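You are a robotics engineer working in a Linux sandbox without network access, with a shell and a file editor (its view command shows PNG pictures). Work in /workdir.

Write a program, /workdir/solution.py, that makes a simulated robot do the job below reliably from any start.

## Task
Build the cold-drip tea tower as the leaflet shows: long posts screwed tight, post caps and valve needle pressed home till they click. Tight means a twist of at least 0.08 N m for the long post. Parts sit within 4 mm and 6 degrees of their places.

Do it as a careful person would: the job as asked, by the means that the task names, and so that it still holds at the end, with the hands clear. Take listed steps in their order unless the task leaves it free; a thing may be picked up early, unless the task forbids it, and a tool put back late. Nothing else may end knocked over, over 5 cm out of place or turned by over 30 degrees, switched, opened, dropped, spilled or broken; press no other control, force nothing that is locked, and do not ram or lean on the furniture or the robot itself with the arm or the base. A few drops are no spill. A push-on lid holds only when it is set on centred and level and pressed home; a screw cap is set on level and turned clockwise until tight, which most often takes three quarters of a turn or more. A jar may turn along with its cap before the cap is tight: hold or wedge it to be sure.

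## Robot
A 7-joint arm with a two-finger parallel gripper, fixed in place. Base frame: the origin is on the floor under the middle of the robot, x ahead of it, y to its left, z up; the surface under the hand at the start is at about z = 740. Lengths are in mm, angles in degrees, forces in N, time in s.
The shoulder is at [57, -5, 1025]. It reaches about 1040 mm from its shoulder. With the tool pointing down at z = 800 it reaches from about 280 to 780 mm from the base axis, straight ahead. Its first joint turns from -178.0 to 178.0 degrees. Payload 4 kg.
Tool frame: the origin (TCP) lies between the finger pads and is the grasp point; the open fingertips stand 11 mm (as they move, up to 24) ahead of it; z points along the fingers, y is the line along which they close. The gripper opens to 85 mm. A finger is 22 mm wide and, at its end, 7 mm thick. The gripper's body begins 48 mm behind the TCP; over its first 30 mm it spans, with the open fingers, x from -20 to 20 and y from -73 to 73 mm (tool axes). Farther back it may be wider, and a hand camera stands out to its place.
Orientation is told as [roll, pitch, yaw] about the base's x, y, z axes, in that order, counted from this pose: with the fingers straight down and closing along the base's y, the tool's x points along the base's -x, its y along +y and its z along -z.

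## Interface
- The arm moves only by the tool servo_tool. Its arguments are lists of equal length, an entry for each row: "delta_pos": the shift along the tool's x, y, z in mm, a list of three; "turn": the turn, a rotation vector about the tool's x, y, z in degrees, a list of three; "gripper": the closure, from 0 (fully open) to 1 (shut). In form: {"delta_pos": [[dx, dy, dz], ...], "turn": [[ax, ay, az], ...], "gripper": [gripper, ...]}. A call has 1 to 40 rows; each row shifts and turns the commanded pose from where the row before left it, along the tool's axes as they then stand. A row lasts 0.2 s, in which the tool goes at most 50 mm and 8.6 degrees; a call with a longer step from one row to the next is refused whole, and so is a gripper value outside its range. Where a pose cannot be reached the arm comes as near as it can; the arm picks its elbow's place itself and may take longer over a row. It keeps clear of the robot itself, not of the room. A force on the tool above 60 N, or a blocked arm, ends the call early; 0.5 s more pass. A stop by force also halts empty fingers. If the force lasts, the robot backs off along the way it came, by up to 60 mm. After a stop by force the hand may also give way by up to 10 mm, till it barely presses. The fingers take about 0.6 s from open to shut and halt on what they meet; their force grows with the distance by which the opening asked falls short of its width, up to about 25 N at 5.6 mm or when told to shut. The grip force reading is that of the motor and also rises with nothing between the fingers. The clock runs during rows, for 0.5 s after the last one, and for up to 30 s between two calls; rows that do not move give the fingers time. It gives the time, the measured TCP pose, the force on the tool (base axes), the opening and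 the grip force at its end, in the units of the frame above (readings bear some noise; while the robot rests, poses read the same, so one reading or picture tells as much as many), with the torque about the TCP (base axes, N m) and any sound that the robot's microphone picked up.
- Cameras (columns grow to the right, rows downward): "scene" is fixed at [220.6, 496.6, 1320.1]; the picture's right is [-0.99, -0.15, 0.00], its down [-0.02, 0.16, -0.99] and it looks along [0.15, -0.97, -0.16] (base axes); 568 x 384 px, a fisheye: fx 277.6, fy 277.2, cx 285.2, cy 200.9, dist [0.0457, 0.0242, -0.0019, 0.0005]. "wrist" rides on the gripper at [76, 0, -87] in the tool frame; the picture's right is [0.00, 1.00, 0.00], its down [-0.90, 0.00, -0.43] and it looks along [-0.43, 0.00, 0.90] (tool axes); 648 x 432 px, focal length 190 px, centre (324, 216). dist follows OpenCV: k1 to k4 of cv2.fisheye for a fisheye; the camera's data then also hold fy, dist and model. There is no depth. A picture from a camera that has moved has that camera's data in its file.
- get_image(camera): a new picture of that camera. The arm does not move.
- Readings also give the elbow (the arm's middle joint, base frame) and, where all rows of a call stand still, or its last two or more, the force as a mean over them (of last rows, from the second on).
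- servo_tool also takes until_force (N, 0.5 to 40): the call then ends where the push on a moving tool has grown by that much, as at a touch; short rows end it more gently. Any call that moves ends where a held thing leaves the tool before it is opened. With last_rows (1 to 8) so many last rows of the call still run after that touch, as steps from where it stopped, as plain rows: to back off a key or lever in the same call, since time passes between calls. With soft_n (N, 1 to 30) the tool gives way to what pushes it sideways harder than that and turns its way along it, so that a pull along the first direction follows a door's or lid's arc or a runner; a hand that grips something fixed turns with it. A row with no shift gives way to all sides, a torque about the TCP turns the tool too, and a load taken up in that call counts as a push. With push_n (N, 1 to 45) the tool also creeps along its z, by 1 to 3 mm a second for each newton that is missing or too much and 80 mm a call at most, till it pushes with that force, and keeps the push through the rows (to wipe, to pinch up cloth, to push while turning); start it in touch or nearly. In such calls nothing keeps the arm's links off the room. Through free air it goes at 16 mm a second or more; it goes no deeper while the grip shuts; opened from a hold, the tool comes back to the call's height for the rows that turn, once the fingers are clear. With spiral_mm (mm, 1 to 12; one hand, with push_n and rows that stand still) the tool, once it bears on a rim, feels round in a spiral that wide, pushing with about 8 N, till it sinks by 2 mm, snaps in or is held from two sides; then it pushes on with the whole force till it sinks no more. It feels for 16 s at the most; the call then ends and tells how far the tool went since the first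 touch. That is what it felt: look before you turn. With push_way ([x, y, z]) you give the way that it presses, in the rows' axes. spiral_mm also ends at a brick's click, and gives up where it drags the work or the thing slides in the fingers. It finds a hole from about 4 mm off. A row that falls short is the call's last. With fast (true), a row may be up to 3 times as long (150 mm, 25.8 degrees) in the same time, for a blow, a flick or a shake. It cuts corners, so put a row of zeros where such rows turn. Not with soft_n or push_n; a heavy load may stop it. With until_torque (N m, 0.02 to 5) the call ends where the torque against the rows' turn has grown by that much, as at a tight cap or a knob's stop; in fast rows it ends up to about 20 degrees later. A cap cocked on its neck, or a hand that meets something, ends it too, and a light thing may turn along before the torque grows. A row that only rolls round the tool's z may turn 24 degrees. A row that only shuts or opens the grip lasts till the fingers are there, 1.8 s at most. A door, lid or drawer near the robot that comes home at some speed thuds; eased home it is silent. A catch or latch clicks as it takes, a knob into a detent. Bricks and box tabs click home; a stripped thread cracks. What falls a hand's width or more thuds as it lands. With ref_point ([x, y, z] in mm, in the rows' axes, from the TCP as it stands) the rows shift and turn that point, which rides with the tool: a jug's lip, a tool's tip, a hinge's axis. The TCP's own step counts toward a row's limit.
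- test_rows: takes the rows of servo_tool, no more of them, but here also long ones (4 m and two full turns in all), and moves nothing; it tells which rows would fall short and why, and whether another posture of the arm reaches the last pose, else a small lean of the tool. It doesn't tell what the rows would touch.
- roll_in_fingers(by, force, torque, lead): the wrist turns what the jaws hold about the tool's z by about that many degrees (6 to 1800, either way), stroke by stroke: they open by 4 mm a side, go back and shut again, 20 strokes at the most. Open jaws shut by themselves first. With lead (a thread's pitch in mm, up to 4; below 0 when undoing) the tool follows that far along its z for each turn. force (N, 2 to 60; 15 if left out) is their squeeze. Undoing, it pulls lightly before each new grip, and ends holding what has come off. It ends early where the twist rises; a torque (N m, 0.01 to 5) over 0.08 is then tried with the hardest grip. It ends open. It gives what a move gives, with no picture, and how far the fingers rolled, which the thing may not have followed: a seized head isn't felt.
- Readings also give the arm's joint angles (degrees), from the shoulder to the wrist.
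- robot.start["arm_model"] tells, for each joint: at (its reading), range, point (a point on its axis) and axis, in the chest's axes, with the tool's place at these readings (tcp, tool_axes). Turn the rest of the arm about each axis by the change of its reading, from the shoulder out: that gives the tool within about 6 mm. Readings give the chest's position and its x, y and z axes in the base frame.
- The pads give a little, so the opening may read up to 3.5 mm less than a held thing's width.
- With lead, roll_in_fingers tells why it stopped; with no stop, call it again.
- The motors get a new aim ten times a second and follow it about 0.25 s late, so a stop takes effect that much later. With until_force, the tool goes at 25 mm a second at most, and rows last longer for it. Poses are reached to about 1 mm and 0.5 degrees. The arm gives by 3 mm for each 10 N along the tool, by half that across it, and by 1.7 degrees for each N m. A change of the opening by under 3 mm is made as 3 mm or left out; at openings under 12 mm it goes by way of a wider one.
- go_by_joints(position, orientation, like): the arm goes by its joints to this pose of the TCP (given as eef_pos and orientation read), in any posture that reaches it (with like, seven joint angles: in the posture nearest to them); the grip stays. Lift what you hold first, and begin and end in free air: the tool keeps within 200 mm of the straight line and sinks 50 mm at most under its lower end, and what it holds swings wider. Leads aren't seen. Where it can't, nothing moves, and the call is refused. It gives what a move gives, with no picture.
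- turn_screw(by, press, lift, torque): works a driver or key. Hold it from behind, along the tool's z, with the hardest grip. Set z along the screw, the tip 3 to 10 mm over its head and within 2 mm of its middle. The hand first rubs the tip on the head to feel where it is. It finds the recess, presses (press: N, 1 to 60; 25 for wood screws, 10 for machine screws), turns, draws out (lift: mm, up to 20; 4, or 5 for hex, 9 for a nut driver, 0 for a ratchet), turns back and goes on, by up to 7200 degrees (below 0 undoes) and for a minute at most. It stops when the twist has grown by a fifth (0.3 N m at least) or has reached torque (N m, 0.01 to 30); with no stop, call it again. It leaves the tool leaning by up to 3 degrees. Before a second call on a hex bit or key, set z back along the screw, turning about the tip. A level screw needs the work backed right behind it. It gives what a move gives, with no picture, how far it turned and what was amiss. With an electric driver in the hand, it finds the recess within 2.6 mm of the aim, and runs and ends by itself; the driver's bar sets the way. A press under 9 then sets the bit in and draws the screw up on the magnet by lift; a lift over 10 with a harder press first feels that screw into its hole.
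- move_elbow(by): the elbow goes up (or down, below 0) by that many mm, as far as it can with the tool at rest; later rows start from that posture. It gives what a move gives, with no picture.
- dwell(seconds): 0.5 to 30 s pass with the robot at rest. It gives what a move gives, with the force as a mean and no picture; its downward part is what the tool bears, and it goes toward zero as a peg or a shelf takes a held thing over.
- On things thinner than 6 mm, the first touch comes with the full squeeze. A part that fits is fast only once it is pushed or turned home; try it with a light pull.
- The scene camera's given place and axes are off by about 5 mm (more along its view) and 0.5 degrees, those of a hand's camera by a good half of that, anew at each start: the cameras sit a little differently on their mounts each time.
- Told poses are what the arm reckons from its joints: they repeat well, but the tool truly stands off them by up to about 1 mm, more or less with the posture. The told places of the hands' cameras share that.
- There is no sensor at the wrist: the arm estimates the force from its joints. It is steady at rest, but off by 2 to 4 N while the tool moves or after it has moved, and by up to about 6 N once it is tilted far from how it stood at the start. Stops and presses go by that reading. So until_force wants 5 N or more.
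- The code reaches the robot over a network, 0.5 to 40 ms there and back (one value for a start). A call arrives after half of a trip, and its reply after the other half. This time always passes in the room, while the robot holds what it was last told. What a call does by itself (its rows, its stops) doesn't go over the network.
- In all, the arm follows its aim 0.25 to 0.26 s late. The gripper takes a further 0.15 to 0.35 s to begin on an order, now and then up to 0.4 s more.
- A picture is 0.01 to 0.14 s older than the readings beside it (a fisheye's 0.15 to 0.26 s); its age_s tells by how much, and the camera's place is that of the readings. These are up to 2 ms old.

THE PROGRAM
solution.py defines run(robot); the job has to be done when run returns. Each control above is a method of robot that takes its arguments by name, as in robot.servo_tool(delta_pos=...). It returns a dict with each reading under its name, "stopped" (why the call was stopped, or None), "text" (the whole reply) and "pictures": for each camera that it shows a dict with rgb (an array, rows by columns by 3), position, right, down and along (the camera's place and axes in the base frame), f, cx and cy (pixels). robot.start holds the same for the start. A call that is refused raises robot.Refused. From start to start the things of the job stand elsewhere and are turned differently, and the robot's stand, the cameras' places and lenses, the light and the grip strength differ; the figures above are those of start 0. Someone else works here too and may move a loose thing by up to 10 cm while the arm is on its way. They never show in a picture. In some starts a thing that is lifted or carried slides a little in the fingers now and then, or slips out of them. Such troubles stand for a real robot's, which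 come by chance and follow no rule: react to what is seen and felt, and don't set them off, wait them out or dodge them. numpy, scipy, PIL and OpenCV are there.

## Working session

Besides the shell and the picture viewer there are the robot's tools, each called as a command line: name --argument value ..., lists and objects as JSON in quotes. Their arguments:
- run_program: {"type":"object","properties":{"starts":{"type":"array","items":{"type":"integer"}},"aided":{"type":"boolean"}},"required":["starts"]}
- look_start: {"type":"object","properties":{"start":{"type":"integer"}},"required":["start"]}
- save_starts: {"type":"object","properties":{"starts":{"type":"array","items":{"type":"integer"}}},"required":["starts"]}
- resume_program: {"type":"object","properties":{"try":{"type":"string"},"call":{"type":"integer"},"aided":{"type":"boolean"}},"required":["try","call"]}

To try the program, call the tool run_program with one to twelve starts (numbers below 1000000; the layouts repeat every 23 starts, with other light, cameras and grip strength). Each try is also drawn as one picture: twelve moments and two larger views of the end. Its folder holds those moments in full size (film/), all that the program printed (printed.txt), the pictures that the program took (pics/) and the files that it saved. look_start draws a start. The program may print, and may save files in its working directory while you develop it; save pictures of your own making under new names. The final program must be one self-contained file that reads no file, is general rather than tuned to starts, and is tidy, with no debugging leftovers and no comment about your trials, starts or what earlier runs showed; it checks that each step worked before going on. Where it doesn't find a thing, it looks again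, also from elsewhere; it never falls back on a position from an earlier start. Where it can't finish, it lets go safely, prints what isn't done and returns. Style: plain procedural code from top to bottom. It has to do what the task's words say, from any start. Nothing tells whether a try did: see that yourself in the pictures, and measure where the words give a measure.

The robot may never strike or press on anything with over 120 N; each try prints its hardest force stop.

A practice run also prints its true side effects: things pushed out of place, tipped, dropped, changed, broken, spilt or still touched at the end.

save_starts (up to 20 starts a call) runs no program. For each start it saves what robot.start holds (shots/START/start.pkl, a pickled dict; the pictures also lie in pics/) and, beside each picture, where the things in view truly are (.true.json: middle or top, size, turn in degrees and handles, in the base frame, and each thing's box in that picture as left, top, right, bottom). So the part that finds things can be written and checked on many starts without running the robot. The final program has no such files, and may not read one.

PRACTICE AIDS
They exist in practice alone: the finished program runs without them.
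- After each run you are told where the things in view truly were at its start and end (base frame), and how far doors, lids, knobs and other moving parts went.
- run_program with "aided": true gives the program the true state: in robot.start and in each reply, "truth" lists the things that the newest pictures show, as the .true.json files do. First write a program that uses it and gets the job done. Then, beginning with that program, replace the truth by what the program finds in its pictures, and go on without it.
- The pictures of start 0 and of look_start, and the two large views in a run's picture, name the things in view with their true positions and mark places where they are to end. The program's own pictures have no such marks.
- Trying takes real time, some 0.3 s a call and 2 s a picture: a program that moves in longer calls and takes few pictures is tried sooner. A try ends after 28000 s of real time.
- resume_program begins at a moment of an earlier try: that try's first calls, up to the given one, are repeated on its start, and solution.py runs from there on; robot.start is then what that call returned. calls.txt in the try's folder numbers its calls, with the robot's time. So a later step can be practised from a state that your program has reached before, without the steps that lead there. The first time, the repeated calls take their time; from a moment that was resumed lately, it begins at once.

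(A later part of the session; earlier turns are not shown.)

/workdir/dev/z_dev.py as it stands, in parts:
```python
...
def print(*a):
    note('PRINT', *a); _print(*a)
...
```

run_program --starts '[271,272,273,274,275,276,277]' --aided false

```text
start 271: the program ran to its end; ended at 1217 s after 607 calls; force stops 0; side effects: none; picture: runs/080_start271/film.png
truly, at the start (base frame, mm): tower base middle [519.0, -72.0, 757.0], turned -90.0 degrees; short post middle [578.0, 316.0, 791.0], turned 80.0 degrees; short post middle [628.0, 308.0, 791.0], turned 80.0 degrees; short post middle [677.0, 299.0, 791.0], turned 80.0 degrees; shelf ring middle [473.0, 162.0, 747.0], turned 105.0 degrees; shelf ring middle [684.0, 139.0, 747.0], turned 87.0 degrees; glass carafe middle [700.0, -153.0, 779.0], turned 22.0 degrees; carafe funnel middle [721.0, -259.0, 748.0], turned -180.0 degrees; short leaf glass middle [745.0, -352.0, 767.0], turned -83.0 degrees; tall water glass middle [381.0, -556.0, 787.0], turned 16.0 degrees; stemmed leaf filter middle [397.0, -379.0, 777.0], turned -85.0 degrees; drip spreader middle [557.0, -380.0, 748.0], turned 11.0 degrees; ice grid middle [515.0, -521.0, 773.0], turned -59.0 degrees; wooden lid middle [531.0, -244.0, 748.0], turned -124.0 degrees; long post middle [587.0, 363.0, 827.0], turned 80.0 degrees; post cap middle [403.0, -282.0, 750.0], turned -105.0 degrees
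truly, at the end (base frame, mm): tower base middle [518.0, -73.0, 757.0], turned -90.0 degrees; short post middle [485.0, -16.0, 959.0], turned 62.0 degrees; short post middle [486.0, -130.0, 959.0], turned 46.0 degrees; shelf ring middle [518.0, -73.0, 906.0], turned 31.0 degrees; shelf ring middle [519.0, -73.0, 987.0], turned 150.0 degrees; glass carafe middle [519.0, -73.0, 803.0], turned -23.0 degrees; carafe funnel middle [518.0, -73.0, 843.0], turned -54.0 degrees; short leaf glass middle [518.0, -74.0, 894.0], turned -59.0 degrees; tall water glass middle [518.0, -73.0, 1003.0], turned 67.0 degrees; drip spreader middle [519.0, -74.0, 932.0], turned 35.0 degrees; ice grid middle [519.0, -74.0, 1031.0], turned -19.0 degrees; wooden lid middle [519.0, -73.0, 1052.0], turned -103.0 degrees; long post middle [584.0, -72.0, 845.0], turned 36.0 degrees; post cap middle [486.0, -130.0, 1005.0], turned -88.0 degrees; long post middle [485.0, -16.0, 845.0], turned 55.0 degrees; post cap middle [585.0, -72.0, 1005.0], turned -122.0 degrees
Trouble: the fingers met something

start 272: the program ran to its end; ended at 1131 s after 577 calls; force stops 0; side effects: none; picture: runs/080_start272/film.png
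truly, at the start (base frame, mm): tower base middle [537.0, 119.0, 757.0], turned -178.0 degrees; short post middle [337.0, 510.0, 791.0], turned 106.0 degrees; short post middle [433.0, 538.0, 791.0], turned 106.0 degrees; shelf ring middle [312.0, 284.0, 747.0], turned 10.0 degrees; shelf ring middle [517.0, 347.0, 747.0], turned 70.0 degrees; glass carafe middle [548.0, -37.0, 779.0], turned 81.0 degrees; carafe funnel middle [322.0, 122.0, 748.0], turned -148.0 degrees; short leaf glass middle [706.0, -143.0, 776.0], turned 31.0 degrees; tall water glass middle [323.0, -290.0, 787.0], turned 96.0 degrees; stemmed leaf filter middle [385.0, 34.0, 777.0], turned -28.0 degrees; drip spreader middle [313.0, -158.0, 748.0], turned -90.0 degrees; ice grid middle [441.0, -329.0, 773.0], turned -15.0 degrees; wooden lid middle [429.0, -78.0, 748.0], turned 105.0 degrees; long post middle [324.0, 556.0, 827.0], turned 106.0 degrees; post cap middle [470.0, -166.0, 750.0], turned 9.0 degrees; long post middle [372.0, 570.0, 827.0], turned 106.0 degrees
truly, at the end (base frame, mm): tower base middle [537.0, 119.0, 757.0], turned -178.0 degrees; short post middle [593.0, 154.0, 959.0], turned 83.0 degrees; short post middle [479.0, 151.0, 959.0], turned 73.0 degrees; shelf ring middle [537.0, 119.0, 987.0], turned -58.0 degrees; shelf ring middle [537.0, 119.0, 906.0], turned 61.0 degrees; glass carafe middle [537.0, 119.0, 803.0], turned 82.0 degrees; tall water glass middle [538.0, 119.0, 1003.0], turned 157.0 degrees; ice grid middle [537.0, 119.0, 1031.0], turned 12.0 degrees; wooden lid middle [537.0, 119.0, 1052.0], turned 126.0 degrees; long post middle [593.0, 154.0, 845.0], turned 88.0 degrees; post cap middle [593.0, 154.0, 1005.0], turned 35.0 degrees; long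 post middle [479.0, 151.0, 845.0], turned 97.0 degrees; post cap middle [479.0, 151.0, 1005.0], turned 26.0 degrees; post cap middle [539.0, 53.0, 1005.0], turned 82.0 degrees; copper valve needle middle [538.0, 119.0, 1019.0], turned 54.0 degrees

start 273: the program ran to its end; ended at 1196 s after 607 calls; force stops 0; side effects: none; picture: runs/080_start273/film.png
truly, at the start (base frame, mm): tower base middle [464.0, 130.0, 757.0], turned -90.0 degrees; short post middle [353.0, 483.0, 791.0], turned 94.0 degrees; short post middle [403.0, 486.0, 791.0], turned 94.0 degrees; short post middle [453.0, 490.0, 791.0], turned 94.0 degrees; shelf ring middle [349.0, 342.0, 747.0], turned 110.0 degrees; shelf ring middle [541.0, 342.0, 747.0], turned 160.0 degrees; glass carafe middle [642.0, 50.0, 779.0], turned 39.0 degrees; carafe funnel middle [425.0, -125.0, 748.0], turned 68.0 degrees; short leaf glass middle [746.0, -66.0, 776.0], turned -113.0 degrees; tall water glass middle [688.0, -242.0, 787.0], turned 48.0 degrees; stemmed leaf filter middle [323.0, -339.0, 777.0], turned -129.0 degrees; drip spreader middle [310.0, 81.0, 748.0], turned 153.0 degrees; ice grid middle [456.0, -37.0, 773.0], turned -20.0 degrees; wooden lid middle [327.0, -78.0, 748.0], turned 28.0 degrees; long post middle [350.0, 531.0, 827.0], turned 94.0 degrees; post cap middle [374.0, -282.0, 750.0], turned -79.0 degrees
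truly, at the end (base frame, mm): tower base middle [464.0, 130.0, 757.0], turned -90.0 degrees; short post middle [431.0, 188.0, 959.0], turned 93.0 degrees; shelf ring middle [464.0, 131.0, 987.0], turned 149.0 degrees; shelf ring middle [464.0, 130.0, 906.0], turned 149.0 degrees; glass carafe middle [464.0, 131.0, 803.0], turned 105.0 degrees; tall water glass middle [464.0, 131.0, 1003.0], turned 89.0 degrees; ice grid middle [464.0, 132.0, 1031.0], turned 35.0 degrees; wooden lid middle [464.0, 131.0, 1052.0], turned 78.0 degrees; long post middle [431.0, 188.0, 845.0], turned 95.0 degrees; post cap middle [530.0, 130.0, 1005.0], turned -26.0 degrees; long post middle [530.0, 130.0, 845.0], turned 49.0 degrees; post cap middle [431.0, 73.0, 1005.0], turned 33.0 degrees; long post middle [431.0, 73.0, 845.0], turned 80.0 degrees; post cap middle [431.0, 188.0, 1005.0], turned 167.0 degrees; copper valve needle middle [464.0, 132.0, 1019.0], turned 47.0 degrees
Trouble: the carafe slipped out of the fingers
Trouble: the lid is not where it was

start 274: the program ran to its end; ended at 1178 s after 583 calls; force stops 0; side effects: none; picture: runs/080_start274/film.png
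truly, at the start (base frame, mm): tower base middle [495.0, 30.0, 757.0], turned -90.0 degrees; short post middle [474.0, 416.0, 791.0], turned 79.0 degrees; short post middle [523.0, 406.0, 791.0], turned 79.0 degrees; short post middle [572.0, 397.0, 791.0], turned 79.0 degrees; shelf ring middle [349.0, 242.0, 747.0], turned 110.0 degrees; shelf ring middle [557.0, 253.0, 747.0], turned 163.0 degrees; glass carafe middle [759.0, -206.0, 779.0], turned 127.0 degrees; carafe funnel middle [382.0, -184.0, 748.0], turned 78.0 degrees; short leaf glass middle [317.0, -39.0, 776.0], turned 69.0 degrees; tall water glass middle [440.0, -474.0, 787.0], turned -20.0 degrees; stemmed leaf filter middle [474.0, -120.0, 777.0], turned 40.0 degrees; drip spreader middle [411.0, -381.0, 748.0], turned 112.0 degrees; ice grid middle [323.0, -319.0, 773.0], turned -64.0 degrees; wooden lid middle [598.0, -164.0, 748.0], turned 74.0 degrees; long post middle [483.0, 463.0, 827.0], turned 79.0 degrees; post cap middle [394.0, -256.0, 750.0], turned -75.0 degrees
truly, at the end (base frame, mm): tower base middle [495.0, 30.0, 757.0], turned -90.0 degrees; short post middle [462.0, 87.0, 959.0], turned 75.0 degrees; shelf ring middle [495.0, 29.0, 987.0], turned 30.0 degrees; shelf ring middle [496.0, 30.0, 906.0], turned 150.0 degrees; glass carafe middle [496.0, 30.0, 803.0], turned -93.0 degrees; tall water glass middle [495.0, 29.0, 1003.0], turned 20.0 degrees; ice grid middle [496.0, 29.0, 1031.0], turned -8.0 degrees; wooden lid middle [495.0, 29.0, 1052.0], turned 140.0 degrees; long post middle [462.0, -28.0, 845.0], turned 26.0 degrees; post cap middle [462.0, -28.0, 1005.0], turned -59.0 degrees; long post middle [462.0, 87.0, 845.0], turned 81.0 degrees; post cap middle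 [561.0, 30.0, 1005.0], turned -36.0 degrees; long post middle [561.0, 30.0, 845.0], turned 47.0 degrees; post cap middle [462.0, 87.0, 1005.0], turned -11.0 degrees; copper valve needle middle [496.0, 29.0, 1019.0], turned 34.0 degrees
Trouble: the leaf glass is not where it was

start 275: the program ran to its end; ended at 1100 s after 544 calls; force stops 0; side effects: none; picture: runs/080_start275/film.png
truly, at the start (base frame, mm): tower base middle [581.0, -79.0, 757.0], turned 89.0 degrees; short post middle [431.0, 312.0, 791.0], turned 80.0 degrees; short post middle [480.0, 304.0, 791.0], turned 80.0 degrees; short post middle [530.0, 295.0, 791.0], turned 80.0 degrees; shelf ring middle [421.0, 145.0, 747.0], turned 118.0 degrees; shelf ring middle [632.0, 160.0, 747.0], turned -7.0 degrees; glass carafe middle [656.0, -249.0, 779.0], turned 86.0 degrees; carafe funnel middle [343.0, -43.0, 748.0], turned -160.0 degrees; short leaf glass middle [694.0, -395.0, 776.0], turned 9.0 degrees; tall water glass middle [450.0, -351.0, 787.0], turned 9.0 degrees; stemmed leaf filter middle [361.0, -174.0, 777.0], turned 6.0 degrees; drip spreader middle [331.0, -508.0, 748.0], turned -128.0 degrees; ice grid middle [454.0, -265.0, 773.0], turned 29.0 degrees; wooden lid middle [365.0, -260.0, 748.0], turned 15.0 degrees; long post middle [439.0, 360.0, 827.0], turned 80.0 degrees; post cap middle [377.0, -372.0, 750.0], turned 151.0 degrees
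truly, at the end (base frame, mm): tower base middle [581.0, -79.0, 757.0], turned 89.0 degrees; short post middle [613.0, -137.0, 959.0], turned 29.0 degrees; short post middle [515.0, -78.0, 959.0], turned 54.0 degrees; shelf ring middle [581.0, -80.0, 987.0], turned 89.0 degrees; shelf ring middle [581.0, -79.0, 906.0], turned -31.0 degrees; glass carafe middle [581.0, -79.0, 803.0], turned 109.0 degrees; short leaf glass middle [579.0, -79.0, 894.0], turned 33.0 degrees; tall water glass middle [582.0, -80.0, 1003.0], turned 39.0 degrees; ice grid middle [581.0, -80.0, 1031.0], turned 53.0 degrees; wooden lid middle [581.0, -80.0, 1052.0], turned 43.0 degrees; long post middle [613.0, -137.0, 845.0], turned 26.0 degrees; post cap middle [613.0, -137.0, 1005.0], turned 150.0 degrees; post cap middle [615.0, -23.0, 1005.0], turned -165.0 degrees; long post middle [515.0, -78.0, 845.0], turned 35.0 degrees; post cap middle [515.0, -78.0, 1005.0], turned 48.0 degrees; copper valve needle middle [582.0, -80.0, 1019.0], turned 26.0 degrees

start 276: the program ran to its end; ended at 1284 s after 641 calls; force stops 0; side effects: none; picture: runs/080_start276/film.png
truly, at the start (base frame, mm): tower base middle [523.0, -44.0, 757.0], turned -90.0 degrees; short post middle [465.0, 362.0, 791.0], turned 74.0 degrees; short post middle [513.0, 348.0, 791.0], turned 74.0 degrees; short post middle [561.0, 334.0, 791.0], turned 74.0 degrees; shelf ring middle [401.0, 168.0, 747.0], turned 111.0 degrees; shelf ring middle [627.0, 207.0, 747.0], turned 174.0 degrees; glass carafe middle [765.0, -150.0, 779.0], turned -96.0 degrees; carafe funnel middle [670.0, 52.0, 748.0], turned 20.0 degrees; short leaf glass middle [588.0, -519.0, 776.0], turned -136.0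 degrees; tall water glass middle [801.0, -289.0, 787.0], turned 45.0 degrees; stemmed leaf filter middle [442.0, -524.0, 777.0], turned 58.0 degrees; drip spreader middle [464.0, -360.0, 748.0], turned 108.0 degrees; ice grid middle [532.0, -191.0, 773.0], turned 80.0 degrees; wooden lid middle [430.0, -258.0, 748.0], turned -175.0 degrees; long post middle [478.0, 408.0, 827.0], turned 74.0 degrees; post cap middle [672.0, -132.0, 750.0], turned 172.0 degrees
truly, at the end (base frame, mm): tower base middle [523.0, -44.0, 757.0], turned -90.0 degrees; short post middle [490.0, -101.0, 959.0], turned 53.0 degrees; short post middle [491.0, 13.0, 959.0], turned 74.0 degrees; shelf ring middle [524.0, -44.0, 987.0], turned 30.0 degrees; shelf ring middle [524.0, -45.0, 906.0], turned 150.0 degrees; glass carafe middle [525.0, -44.0, 803.0], turned 24.0 degrees; carafe funnel middle [524.0, -45.0, 843.0], turned 15.0 degrees; short leaf glass middle [525.0, -45.0, 894.0], turned -96.0 degrees; tall water glass middle [523.0, -44.0, 1003.0], turned 60.0 degrees; drip spreader middle [525.0, -45.0, 932.0], turned 142.0 degrees; ice grid middle [524.0, -44.0, 1031.0], turned 110.0 degrees; wooden lid middle [524.0, -45.0, 1052.0], turned -144.0 degrees; long post middle [491.0, 13.0, 845.0], turned 70.0 degrees; post cap middle [490.0, -101.0, 1005.0], turned -173.0 degrees; long post middle [589.0, -44.0, 845.0], turned 31.0 degrees; post cap middle [491.0, 13.0, 1005.0], turned -64.0 degrees
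Trouble: the filter slipped out of the fingers
Trouble: the short post slipped out of the fingers

start 277: the program ran to its end; ended at 1230 s after 616 calls; force stops 0; side effects: none; picture: runs/080_start277/film.png
truly, at the start (base frame, mm): tower base middle [564.0, 30.0, 757.0], turned -90.0 degrees; short post middle [464.0, 425.0, 791.0], turned 80.0 degrees; short post middle [514.0, 416.0, 791.0], turned 80.0 degrees; short post middle [563.0, 408.0, 791.0], turned 80.0 degrees; shelf ring middle [457.0, 251.0, 747.0], turned 107.0 degrees; shelf ring middle [683.0, 272.0, 747.0], turned -96.0 degrees; glass carafe middle [754.0, -55.0, 779.0], turned 149.0 degrees; carafe funnel middle [394.0, 88.0, 748.0], turned -172.0 degrees; short leaf glass middle [777.0, -176.0, 776.0], turned -109.0 degrees; tall water glass middle [654.0, -478.0, 770.0], turned 1.0 degrees; stemmed leaf filter middle [492.0, -170.0, 777.0], turned -22.0 degrees; drip spreader middle [453.0, -285.0, 748.0], turned -107.0 degrees; ice grid middle [743.0, -377.0, 773.0], turned -102.0 degrees; wooden lid middle [393.0, -158.0, 748.0], turned 91.0 degrees; long post middle [472.0, 472.0, 827.0], turned 80.0 degrees; post cap middle [605.0, -176.0, 750.0], turned -90.0 degrees
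truly, at the end (base frame, mm): tower base middle [564.0, 30.0, 757.0], turned -90.0 degrees; short post middle [531.0, 87.0, 959.0], turned 75.0 degrees; shelf ring middle [565.0, 31.0, 906.0], turned 150.0 degrees; shelf ring middle [564.0, 30.0, 987.0], turned -90.0 degrees; glass carafe middle [564.0, 30.0, 803.0], turned -141.0 degrees; short leaf glass middle [565.0, 30.0, 894.0], turned -89.0 degrees; tall water glass middle [564.0, 31.0, 1003.0], turned 106.0 degrees; ice grid middle [564.0, 30.0, 1031.0], turned -72.0 degrees; wooden lid middle [564.0, 30.0, 1052.0], turned 121.0 degrees; long post middle [531.0, 87.0, 845.0], turned 81.0 degrees; post cap middle [531.0, 87.0, 1005.0], turned -35.0 degrees; long post middle [531.0, -27.0, 845.0], turned 71.0 degrees; post cap middle [630.0, 31.0, 1005.0], turned 144.0 degrees; long post middle [630.0, 30.0, 845.0], turned 45.0 degrees; post cap middle [531.0, -27.0, 1005.0], turned 158.0 degrees; copper valve needle middle [564.0, 30.0, 1019.0], turned 35.0 degrees
Trouble: the carafe is not where it was
```

run_program --starts '[278,279,280,281,282,283]' --aided false

```text
start 278: the program ran to its end; ended at 1102 s after 533 calls; force stops 0; side effects: none; picture: runs/081_start278/film.png
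truly, at the start (base frame, mm): tower base middle [400.0, -91.0, 757.0], turned -180.0 degrees; short post middle [510.0, 320.0, 791.0], turned 80.0 degrees; short post middle [559.0, 312.0, 791.0], turned 80.0 degrees; short post middle [608.0, 303.0, 791.0], turned 80.0 degrees; shelf ring middle [344.0, 154.0, 747.0], turned 110.0 degrees; shelf ring middle [562.0, 177.0, 747.0], turned 179.0 degrees; glass carafe middle [577.0, -74.0, 779.0], turned -45.0 degrees; carafe funnel middle [567.0, -246.0, 748.0], turned -158.0 degrees; short leaf glass middle [700.0, -158.0, 776.0], turned -130.0 degrees; tall water glass middle [759.0, -318.0, 787.0], turned 64.0 degrees; stemmed leaf filter middle [304.0, -518.0, 777.0], turned -42.0 degrees; drip spreader middle [337.0, -432.0, 748.0], turned -140.0 degrees; ice grid middle [507.0, -586.0, 773.0], turned 117.0 degrees; wooden lid middle [330.0, -272.0, 748.0], turned 44.0 degrees; long post middle [518.0, 368.0, 827.0], turned 80.0 degrees; post cap middle [348.0, -354.0, 750.0], turned -6.0 degrees
truly, at the end (base frame, mm): tower base middle [400.0, -91.0, 757.0], turned 180.0 degrees; short post middle [343.0, -58.0, 959.0], turned 65.0 degrees; short post middle [400.0, -157.0, 959.0], turned 25.0 degrees; shelf ring middle [400.0, -91.0, 906.0], turned -60.0 degrees; shelf ring middle [400.0, -91.0, 987.0], turned 180.0 degrees; glass carafe middle [400.0, -90.0, 803.0], turned -65.0 degrees; short leaf glass middle [401.0, -91.0, 894.0], turned -130.0 degrees; tall water glass middle [399.0, -91.0, 1003.0], turned 149.0 degrees; ice grid middle [399.0, -91.0, 1031.0], turned 83.0 degrees; wooden lid middle [399.0, -91.0, 1052.0], turned 73.0 degrees; post cap middle [343.0, -58.0, 1005.0], turned -47.0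 degrees; long post middle [343.0, -58.0, 845.0], turned 60.0 degrees; post cap middle [400.0, -157.0, 1005.0], turned -70.0 degrees; long post middle [400.0, -157.0, 845.0], turned 25.0 degrees; post cap middle [458.0, -58.0, 1005.0], turned 28.0 degrees; copper valve needle middle [399.0, -91.0, 1019.0], turned 26.0 degrees

start 279: the program ran to its end; ended at 1092 s after 547 calls; force stops 0; side effects: none; picture: runs/081_start279/film.png
truly, at the start (base frame, mm): tower base middle [581.0, -85.0, 757.0], turned -92.0 degrees; short post middle [456.0, 308.0, 791.0], turned 103.0 degrees; short post middle [505.0, 319.0, 791.0], turned 103.0 degrees; short post middle [554.0, 331.0, 791.0], turned 103.0 degrees; shelf ring middle [443.0, 134.0, 747.0], turned 111.0 degrees; shelf ring middle [638.0, 156.0, 747.0], turned 164.0 degrees; glass carafe middle [485.0, -257.0, 779.0], turned 8.0 degrees; carafe funnel middle [383.0, -40.0, 748.0], turned 131.0 degrees; short leaf glass middle [688.0, -249.0, 776.0], turned -61.0 degrees; tall water glass middle [692.0, -571.0, 787.0], turned -22.0 degrees; stemmed leaf filter middle [526.0, -499.0, 777.0], turned 129.0 degrees; drip spreader middle [376.0, -302.0, 748.0], turned -25.0 degrees; ice grid middle [806.0, -227.0, 773.0], turned -99.0 degrees; wooden lid middle [474.0, -416.0, 748.0], turned 77.0 degrees; long post middle [445.0, 354.0, 827.0], turned 103.0 degrees; post cap middle [391.0, -170.0, 750.0], turned 43.0 degrees
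truly, at the end (base frame, mm): tower base middle [581.0, -85.0, 757.0], turned -92.0 degrees; short post middle [551.0, -27.0, 959.0], turned 66.0 degrees; shelf ring middle [581.0, -86.0, 987.0], turned 148.0 degrees; shelf ring middle [582.0, -86.0, 906.0], turned 147.0 degrees; glass carafe middle [582.0, -86.0, 803.0], turned -24.0 degrees; carafe funnel middle [582.0, -85.0, 843.0], turned 133.0 degrees; short leaf glass middle [582.0, -86.0, 894.0], turned -49.0 degrees; tall water glass middle [581.0, -86.0, 1003.0], turned 26.0 degrees; drip spreader middle [583.0, -86.0, 932.0], turned 12.0 degrees; ice grid middle [581.0, -86.0, 1031.0], turned -96.0 degrees; wooden lid middle [582.0, -86.0, 1052.0], turned 115.0 degrees; long post middle [546.0, -141.0, 845.0], turned 53.0 degrees; post cap middle [546.0, -141.0, 1005.0], turned 55.0 degrees; long post middle [647.0, -88.0, 845.0], turned 57.0 degrees; post cap middle [551.0, -27.0, 1005.0], turned 73.0 degrees; long post middle [550.0, -27.0, 845.0], turned 67.0 degrees

start 280: the program ran to its end; ended at 1368 s after 700 calls; force stops 0; side effects: none; picture: runs/081_start280/film.png
truly, at the start (base frame, mm): tower base middle [488.0, 11.0, 757.0], turned 103.0 degrees; short post middle [497.0, 390.0, 791.0], turned 97.0 degrees; short post middle [547.0, 396.0, 791.0], turned 97.0 degrees; short post middle [597.0, 402.0, 791.0], turned 97.0 degrees; shelf ring middle [399.0, 242.0, 747.0], turned 110.0 degrees; shelf ring middle [601.0, 242.0, 747.0], turned 161.0 degrees; glass carafe middle [554.0, -180.0, 779.0], turned 95.0 degrees; carafe funnel middle [790.0, -275.0, 748.0], turned -2.0 degrees; short leaf glass middle [529.0, -297.0, 767.0], turned -114.0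 degrees; tall water glass middle [558.0, -448.0, 787.0], turned -8.0 degrees; stemmed leaf filter middle [323.0, -375.0, 777.0], turned -108.0 degrees; drip spreader middle [447.0, -296.0, 748.0], turned -107.0 degrees; ice grid middle [464.0, -157.0, 773.0], turned -96.0 degrees; wooden lid middle [367.0, -174.0, 748.0], turned 125.0 degrees; long post middle [492.0, 438.0, 827.0], turned 97.0 degrees; post cap middle [317.0, 70.0, 750.0], turned -14.0 degrees
truly, at the end (base frame, mm): tower base middle [488.0, 11.0, 757.0], turned 103.0 degrees; short post middle [508.0, 74.0, 959.0], turned 74.0 degrees; short post middle [424.0, -4.0, 959.0], turned 59.0 degrees; shelf ring middle [488.0, 11.0, 987.0], turned 102.0 degrees; shelf ring middle [488.0, 10.0, 906.0], turned 102.0 degrees; glass carafe middle [488.0, 10.0, 803.0], turned 125.0 degrees; carafe funnel middle [489.0, 10.0, 843.0], turned 124.0 degrees; short leaf glass middle [487.0, 10.0, 894.0], turned -48.0 degrees; tall water glass middle [489.0, 10.0, 1003.0], turned 35.0 degrees; drip spreader middle [488.0, 9.0, 932.0], turned -71.0 degrees; ice grid middle [488.0, 10.0, 1031.0], turned -83.0 degrees; wooden lid middle [489.0, 10.0, 1052.0], turned 158.0 degrees; long post middle [508.0, 74.0, 845.0], turned 89.0 degrees; post cap middle [508.0, 74.0, 1005.0], turned -70.0 degrees; long post middle [423.0, -3.0, 845.0], turned 79.0 degrees; post cap middle [533.0, -38.0, 1005.0], turned 70.0 degrees
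Trouble: the ring slipped out of the fingers
Trouble: the filter does not go into its seat
Trouble: the filter slipped out of the fingers

start 281: the program ran to its end; ended at 1315 s after 674 calls; force stops 0; side effects: none; picture: runs/081_start281/film.png
truly, at the start (base frame, mm): tower base middle [600.0, -22.0, 757.0], turned -88.0 degrees; short post middle [502.0, 361.0, 791.0], turned 85.0 degrees; short post middle [551.0, 356.0, 791.0], turned 85.0 degrees; short post middle [601.0, 351.0, 791.0], turned 85.0 degrees; shelf ring middle [503.0, 206.0, 747.0], turned 103.0 degrees; shelf ring middle [719.0, 208.0, 747.0], turned 161.0 degrees; glass carafe middle [841.0, -138.0, 779.0], turned 29.0 degrees; carafe funnel middle [604.0, -295.0, 748.0], turned -77.0 degrees; short leaf glass middle [563.0, -182.0, 776.0], turned -86.0 degrees; tall water glass middle [919.0, -256.0, 787.0], turned 125.0 degrees; stemmed leaf filter middle [435.0, -35.0, 777.0], turned 86.0 degrees; drip spreader middle [524.0, -295.0, 748.0], turned 83.0 degrees; ice grid middle [482.0, -422.0, 773.0], turned -69.0 degrees; wooden lid middle [423.0, -124.0, 748.0], turned -179.0 degrees; long post middle [506.0, 408.0, 827.0], turned 85.0 degrees; post cap middle [419.0, -192.0, 750.0], turned -122.0 degrees
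truly, at the end (base frame, mm): tower base middle [600.0, -22.0, 757.0], turned -88.0 degrees; short post middle [566.0, 34.0, 959.0], turned 75.0 degrees; short post middle [570.0, -81.0, 959.0], turned 39.0 degrees; shelf ring middle [601.0, -22.0, 906.0], turned 152.0 degrees; shelf ring middle [601.0, -22.0, 987.0], turned -88.0 degrees; glass carafe middle [601.0, -22.0, 803.0], turned -111.0 degrees; tall water glass middle [600.0, -23.0, 1003.0], turned 156.0 degrees; drip spreader middle [600.0, -23.0, 932.0], turned 115.0 degrees; ice grid middle [600.0, -23.0, 1031.0], turned -27.0 degrees; wooden lid middle [601.0, -23.0, 1052.0], turned -168.0 degrees; long post middle [569.0, -80.0, 845.0], turned 66.0 degrees; post cap middle [570.0, -81.0, 1005.0], turned -56.0 degrees; long post middle [666.0, -20.0, 845.0], turned 118.0 degrees; post cap middle [667.0, -20.0, 1005.0], turned -20.0 degrees; long post middle [566.0, 34.0, 845.0], turned 54.0 degrees; post cap middle [566.0, 34.0, 1005.0], turned 16.0 degrees
Trouble: the long post is not where it was
Trouble: the short post slipped out of the fingers
Trouble: the cap is not where it was

start 282: the program ran to its end; ended at 1392 s after 696 calls; force stops 0; side effects: none; picture: runs/081_start282/film.png
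truly, at the start (base frame, mm): tower base middle [464.0, -70.0, 757.0], turned -90.0 degrees; short post middle [505.0, 315.0, 791.0], turned 94.0 degrees; short post middle [555.0, 318.0, 791.0], turned 94.0 degrees; short post middle [605.0, 322.0, 791.0], turned 94.0 degrees; shelf ring middle [350.0, 147.0, 747.0], turned 106.0 degrees; shelf ring middle [526.0, 189.0, 747.0], turned 177.0 degrees; glass carafe middle [612.0, -252.0, 779.0], turned 0.0 degrees; carafe funnel middle [303.0, -108.0, 748.0], turned -12.0 degrees; short leaf glass middle [736.0, -321.0, 776.0], turned 70.0 degrees; tall water glass middle [409.0, -590.0, 787.0], turned -141.0 degrees; stemmed leaf filter middle [331.0, -198.0, 777.0], turned -5.0 degrees; drip spreader middle [532.0, -570.0, 748.0], turned 45.0 degrees; ice grid middle [295.0, -328.0, 773.0], turned 141.0 degrees; wooden lid middle [322.0, -428.0, 748.0], turned -112.0 degrees; long post middle [502.0, 363.0, 827.0], turned 94.0 degrees; post cap middle [592.0, -141.0, 750.0], turned -4.0 degrees
truly, at the end (base frame, mm): tower base middle [464.0, -70.0, 757.0], turned -90.0 degrees; short post middle [431.0, -13.0, 959.0], turned 70.0 degrees; shelf ring middle [464.0, -70.0, 987.0], turned 30.0 degrees; shelf ring middle [464.0, -69.0, 906.0], turned 150.0 degrees; glass carafe middle [464.0, -70.0, 803.0], turned -34.0 degrees; carafe funnel middle [464.0, -70.0, 843.0], turned 99.0 degrees; tall water glass middle [465.0, -70.0, 1003.0], turned -130.0 degrees; drip spreader middle [464.0, -68.0, 932.0], turned 80.0 degrees; ice grid middle [465.0, -69.0, 1031.0], turned -174.0 degrees; wooden lid middle [464.0, -69.0, 1052.0], turned -63.0 degrees; long post middle [530.0, -70.0, 845.0], turned 35.0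 degrees; post cap middle [431.0, -127.0, 1005.0], turned -3.0 degrees; long post middle [431.0, -127.0, 845.0], turned 50.0 degrees; post cap middle [431.0, -13.0, 1005.0], turned 69.0 degrees; long post middle [431.0, -13.0, 845.0], turned 70.0 degrees; post cap middle [531.0, -70.0, 1005.0], turned 61.0 degrees
Trouble: the filter slipped out of the fingers
Trouble: the short post slipped out of the fingers
Trouble: the lid is not where it was

start 283: the program ran to its end; ended at 1138 s after 557 calls; force stops 0; side effects: none; picture: runs/081_start283/film.png
truly, at the start (base frame, mm): tower base middle [451.0, -78.0, 757.0], turned -91.0 degrees; short post middle [525.0, 294.0, 791.0], turned 97.0 degrees; short post middle [574.0, 300.0, 791.0], turned 97.0 degrees; short post middle [624.0, 305.0, 791.0], turned 97.0 degrees; shelf ring middle [349.0, 142.0, 747.0], turned 110.0 degrees; shelf ring middle [541.0, 142.0, 747.0], turned 160.0 degrees; glass carafe middle [659.0, -156.0, 779.0], turned 95.0 degrees; carafe funnel middle [441.0, -521.0, 748.0], turned 5.0 degrees; short leaf glass middle [676.0, -270.0, 776.0], turned -131.0 degrees; tall water glass middle [287.0, -198.0, 787.0], turned 67.0 degrees; stemmed leaf filter middle [385.0, -226.0, 777.0], turned -125.0 degrees; drip spreader middle [511.0, -248.0, 748.0], turned -57.0 degrees; ice grid middle [452.0, -438.0, 773.0], turned 167.0 degrees; wooden lid middle [303.0, -441.0, 748.0], turned 4.0 degrees; long post middle [519.0, 342.0, 827.0], turned 97.0 degrees; post cap middle [383.0, -297.0, 750.0], turned -41.0 degrees
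truly, at the end (base frame, mm): tower base middle [451.0, -78.0, 757.0], turned -91.0 degrees; short post middle [417.0, -135.0, 959.0], turned 46.0 degrees; shelf ring middle [451.0, -78.0, 906.0], turned 29.0 degrees; shelf ring middle [451.0, -78.0, 987.0], turned 149.0 degrees; glass carafe middle [450.0, -79.0, 803.0], turned 49.0 degrees; short leaf glass middle [451.0, -79.0, 894.0], turned -118.0 degrees; tall water glass middle [451.0, -79.0, 1003.0], turned 95.0 degrees; ice grid middle [451.0, -79.0, 1031.0], turned -154.0 degrees; wooden lid middle [451.0, -79.0, 1052.0], turned 35.0 degrees; long post middle [517.0, -80.0, 845.0], turned 54.0 degrees; post cap middle [517.0, -80.0, 1005.0], turned -6.0 degrees; long post middle [417.0, -135.0, 845.0], turned 61.0 degrees; post cap middle [417.0, -135.0, 1005.0], turned -50.0 degrees; long post middle [419.0, -20.0, 845.0], turned 81.0 degrees; post cap middle [419.0, -21.0, 1005.0], turned -121.0 degrees; copper valve needle middle [451.0, -79.0, 1019.0], turned 50.0 degrees
Trouble: the lid is not where it was
```

```bash
cd /workdir; python dev/visits.py v/x.png $(ls runs | grep -E "^08[01]"); python - <<'E'
from PIL import Image
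im=Image.open('/workdir/v/x.png');print(im.size)
E
for r in runs/079* runs/080* runs/081*; do echo $r $(md5sum < $r/solution.py | cut -c1-8) $(cat $r/printed.txt | tr '\n' ';'); done; md5sum solution.py
```

```text
(1584, 1716)
(1584, 1716)
runs/079_start261 6414870c Trouble: the funnel is not where it was;
runs/079_start262 6414870c
runs/079_start263 6414870c
runs/079_start264 6414870c Trouble: the lid slipped out of the fingers;
runs/079_start265 6414870c
runs/079_start266 6414870c Trouble: the spreader is not where it was;
runs/079_start267 6414870c Trouble: the leaf glass slipped out of the fingers;
runs/079_start268 6414870c
runs/079_start269 6414870c Trouble: the cap slipped out of the fingers;
runs/079_start270 6414870c Trouble: the spreader is not where it was;
runs/080_start271 6414870c Trouble: the fingers met something;
runs/080_start272 6414870c
runs/080_start273 6414870c Trouble: the carafe slipped out of the fingers;Trouble: the lid is not where it was;
runs/080_start274 6414870c Trouble: the leaf glass is not where it was;
runs/080_start275 6414870c
runs/080_start276 6414870c Trouble: the filter slipped out of the fingers;Trouble: the short post slipped out of the fingers;
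runs/080_start277 6414870c Trouble: the carafe is not where it was;
runs/081_start278 6414870c
runs/081_start279 6414870c
runs/081_start280 6414870c Trouble: the ring slipped out of the fingers;Trouble: the filter does not go into its seat;Trouble: the filter slipped out of the fingers;
runs/081_start281 6414870c Trouble: the long post is not where it was;Trouble: the short post slipped out of the fingers;Trouble: the cap is not where it was;
runs/081_start282 6414870c Trouble: the filter slipped out of the fingers;Trouble: the short post slipped out of the fingers;Trouble: the lid is not where it was;
runs/081_start283 6414870c Trouble: the lid is not where it was;
6414870c720972c58e9708af539653fc  solution.py
```

View /workdir/v/x.png

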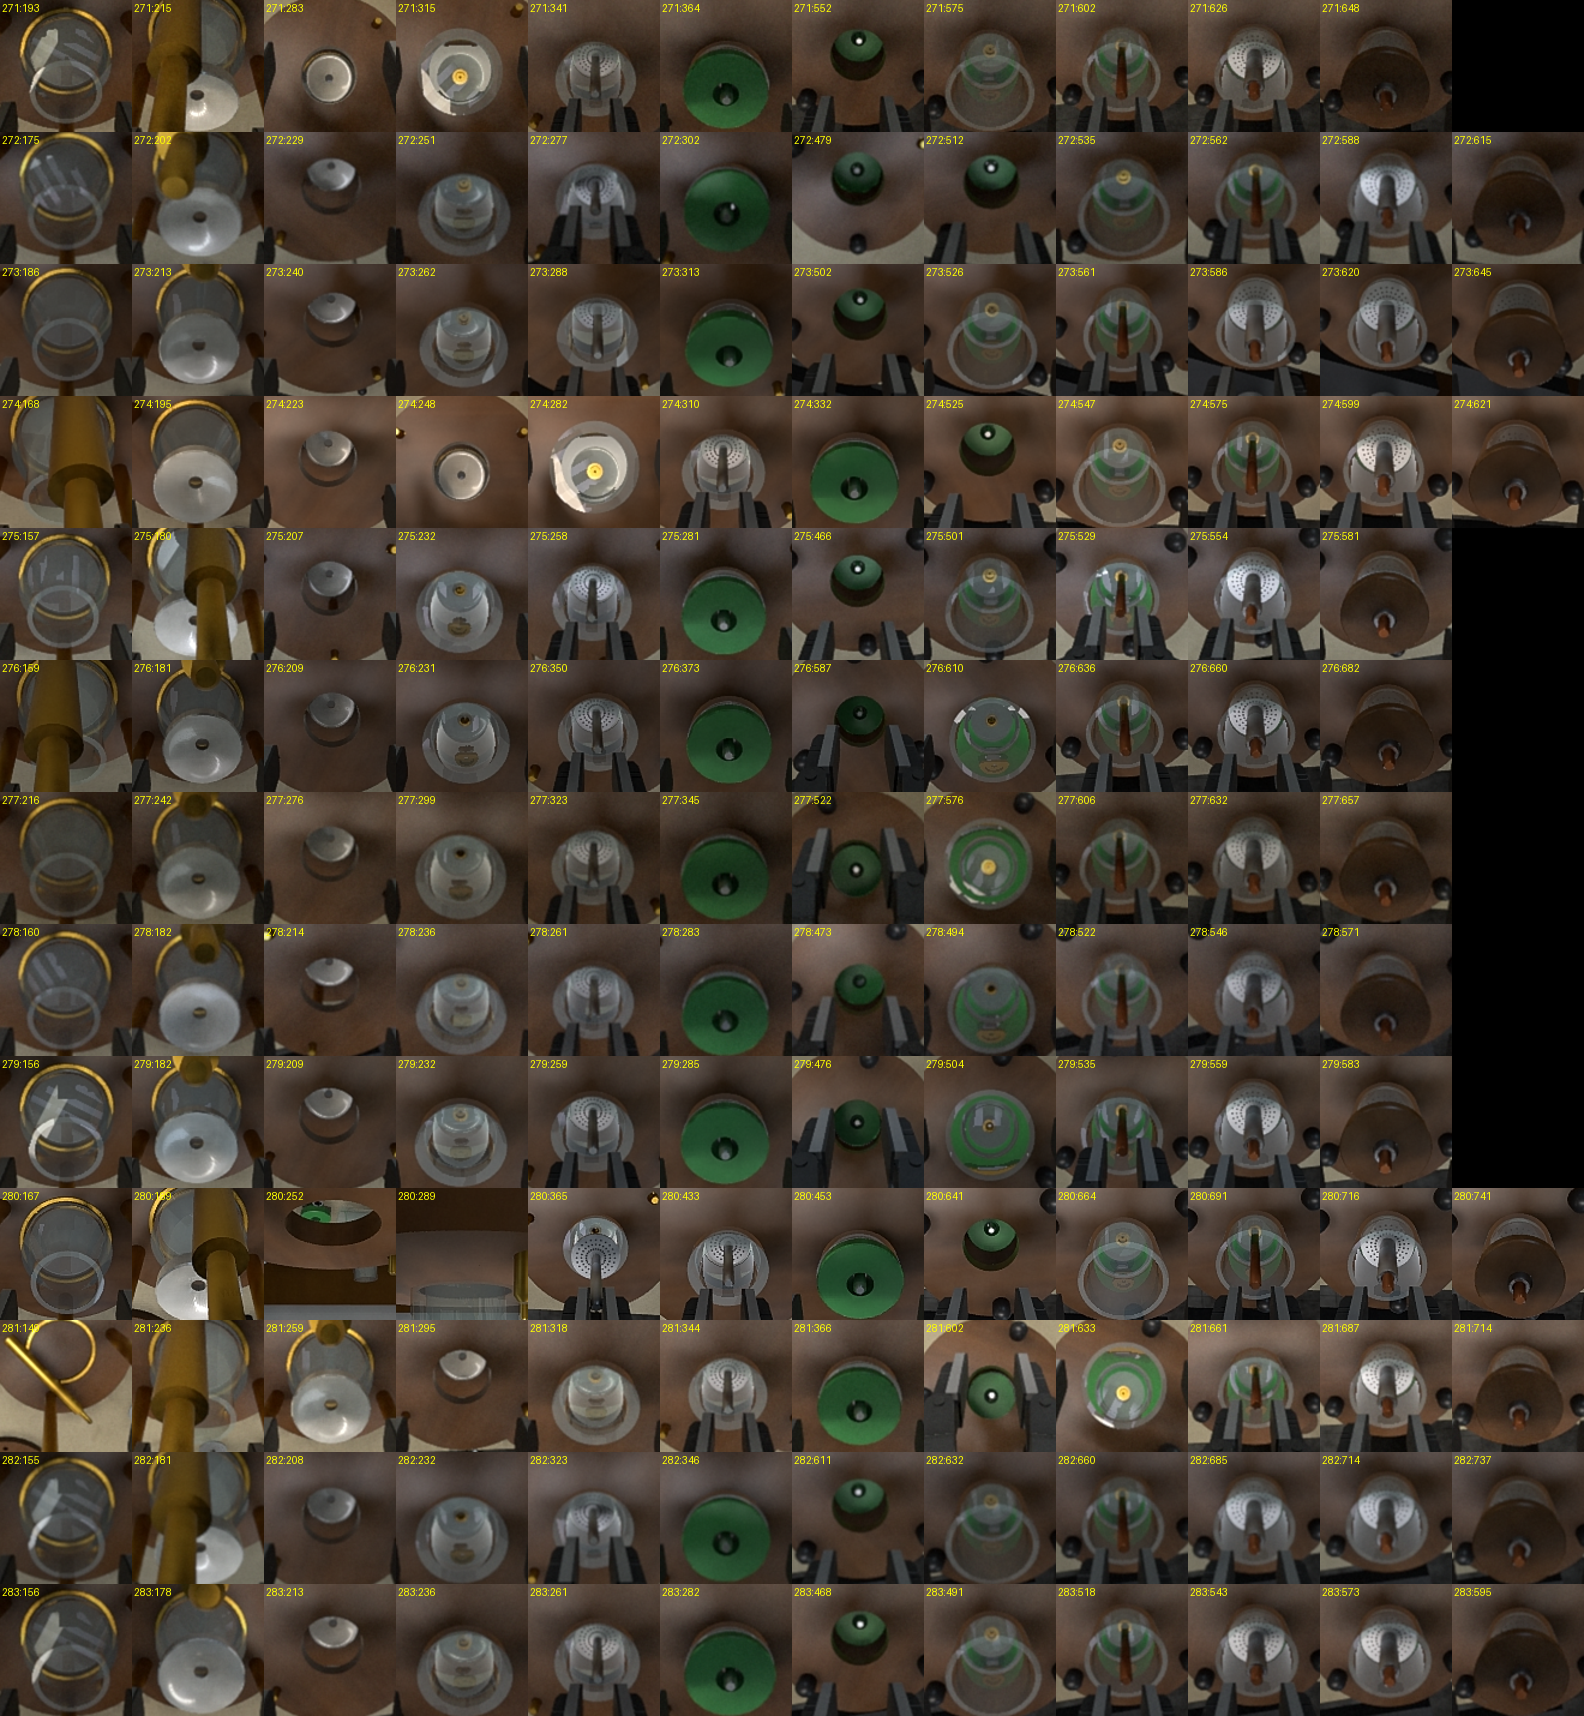

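```bash
cd /workdir; python - <<'E'
import glob,re,os
from PIL import Image,ImageDraw
fs=sorted(glob.glob('runs/081_start281/pics/*_wrist.png'),key=lambda f:int(os.path.basename(f).split('_')[0]))
sel=[f for f in fs if 112<=int(os.path.basename(f).split('_')[0])<=200]
print([os.path.basename(f)[:3] for f in sel])
sel=sel[:20]
S=Image.new('RGB',(5*324,4*216))
for k,f in enumerate(sel):
    im=Image.open(f).convert('RGB').resize((324,216));ImageDraw.Draw(im).text((3,3),os.path.basename(f),fill='yellow');S.paste(im,(324*(k%5),216*(k//5)))
S.save('v/y.png')
E
```

```text
['113', '118', '120', '133', '136', '138', '140', '142', '145', '147', '149', '151', '164', '170', '176', '185']
```

View /workdir/v/y.png

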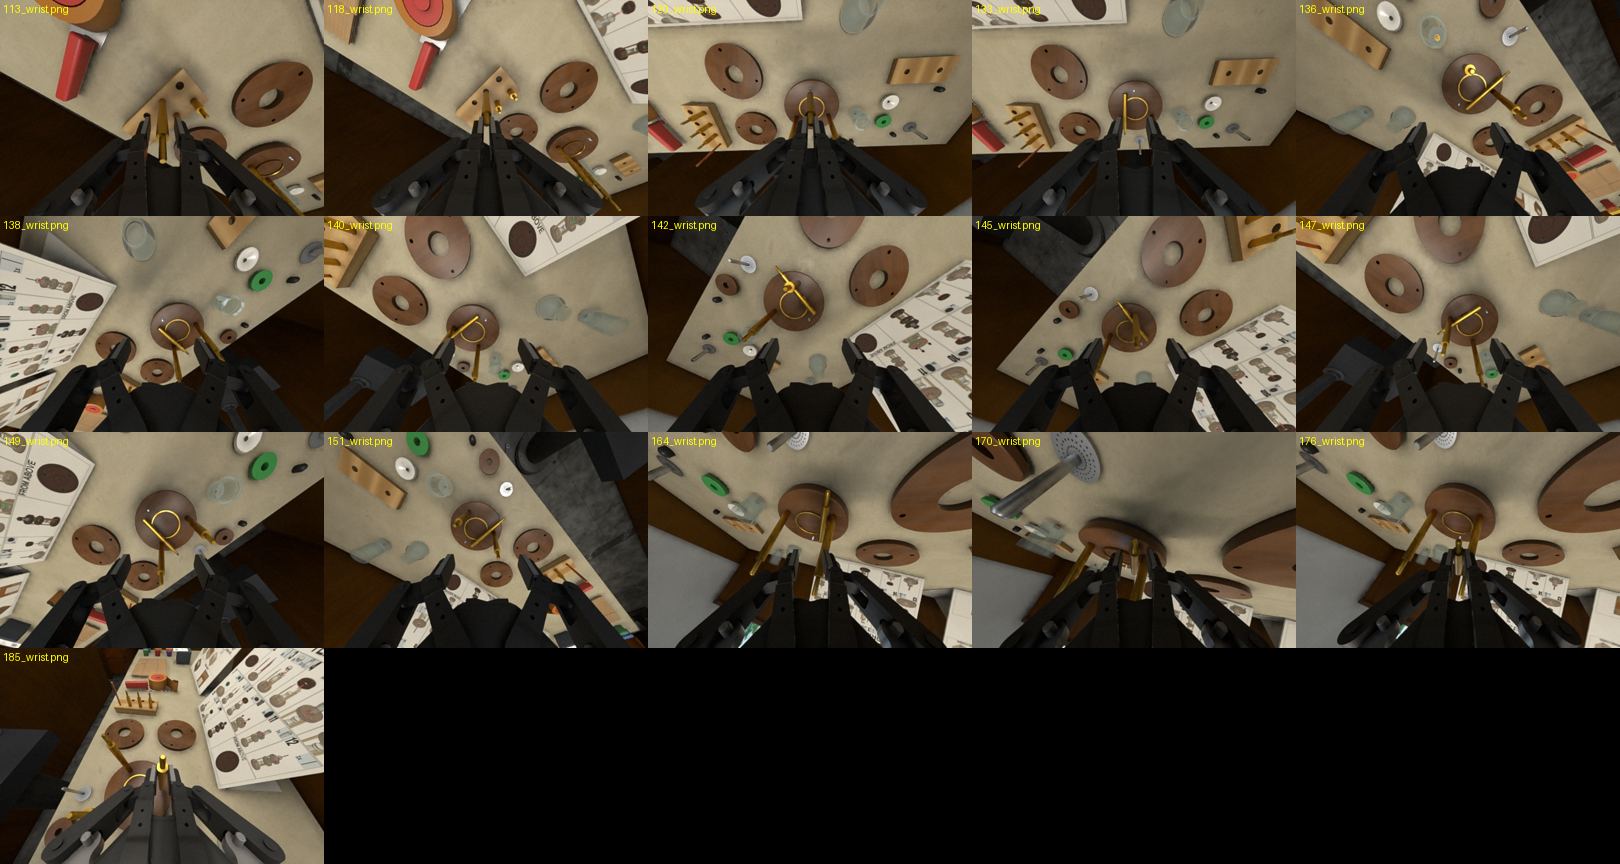

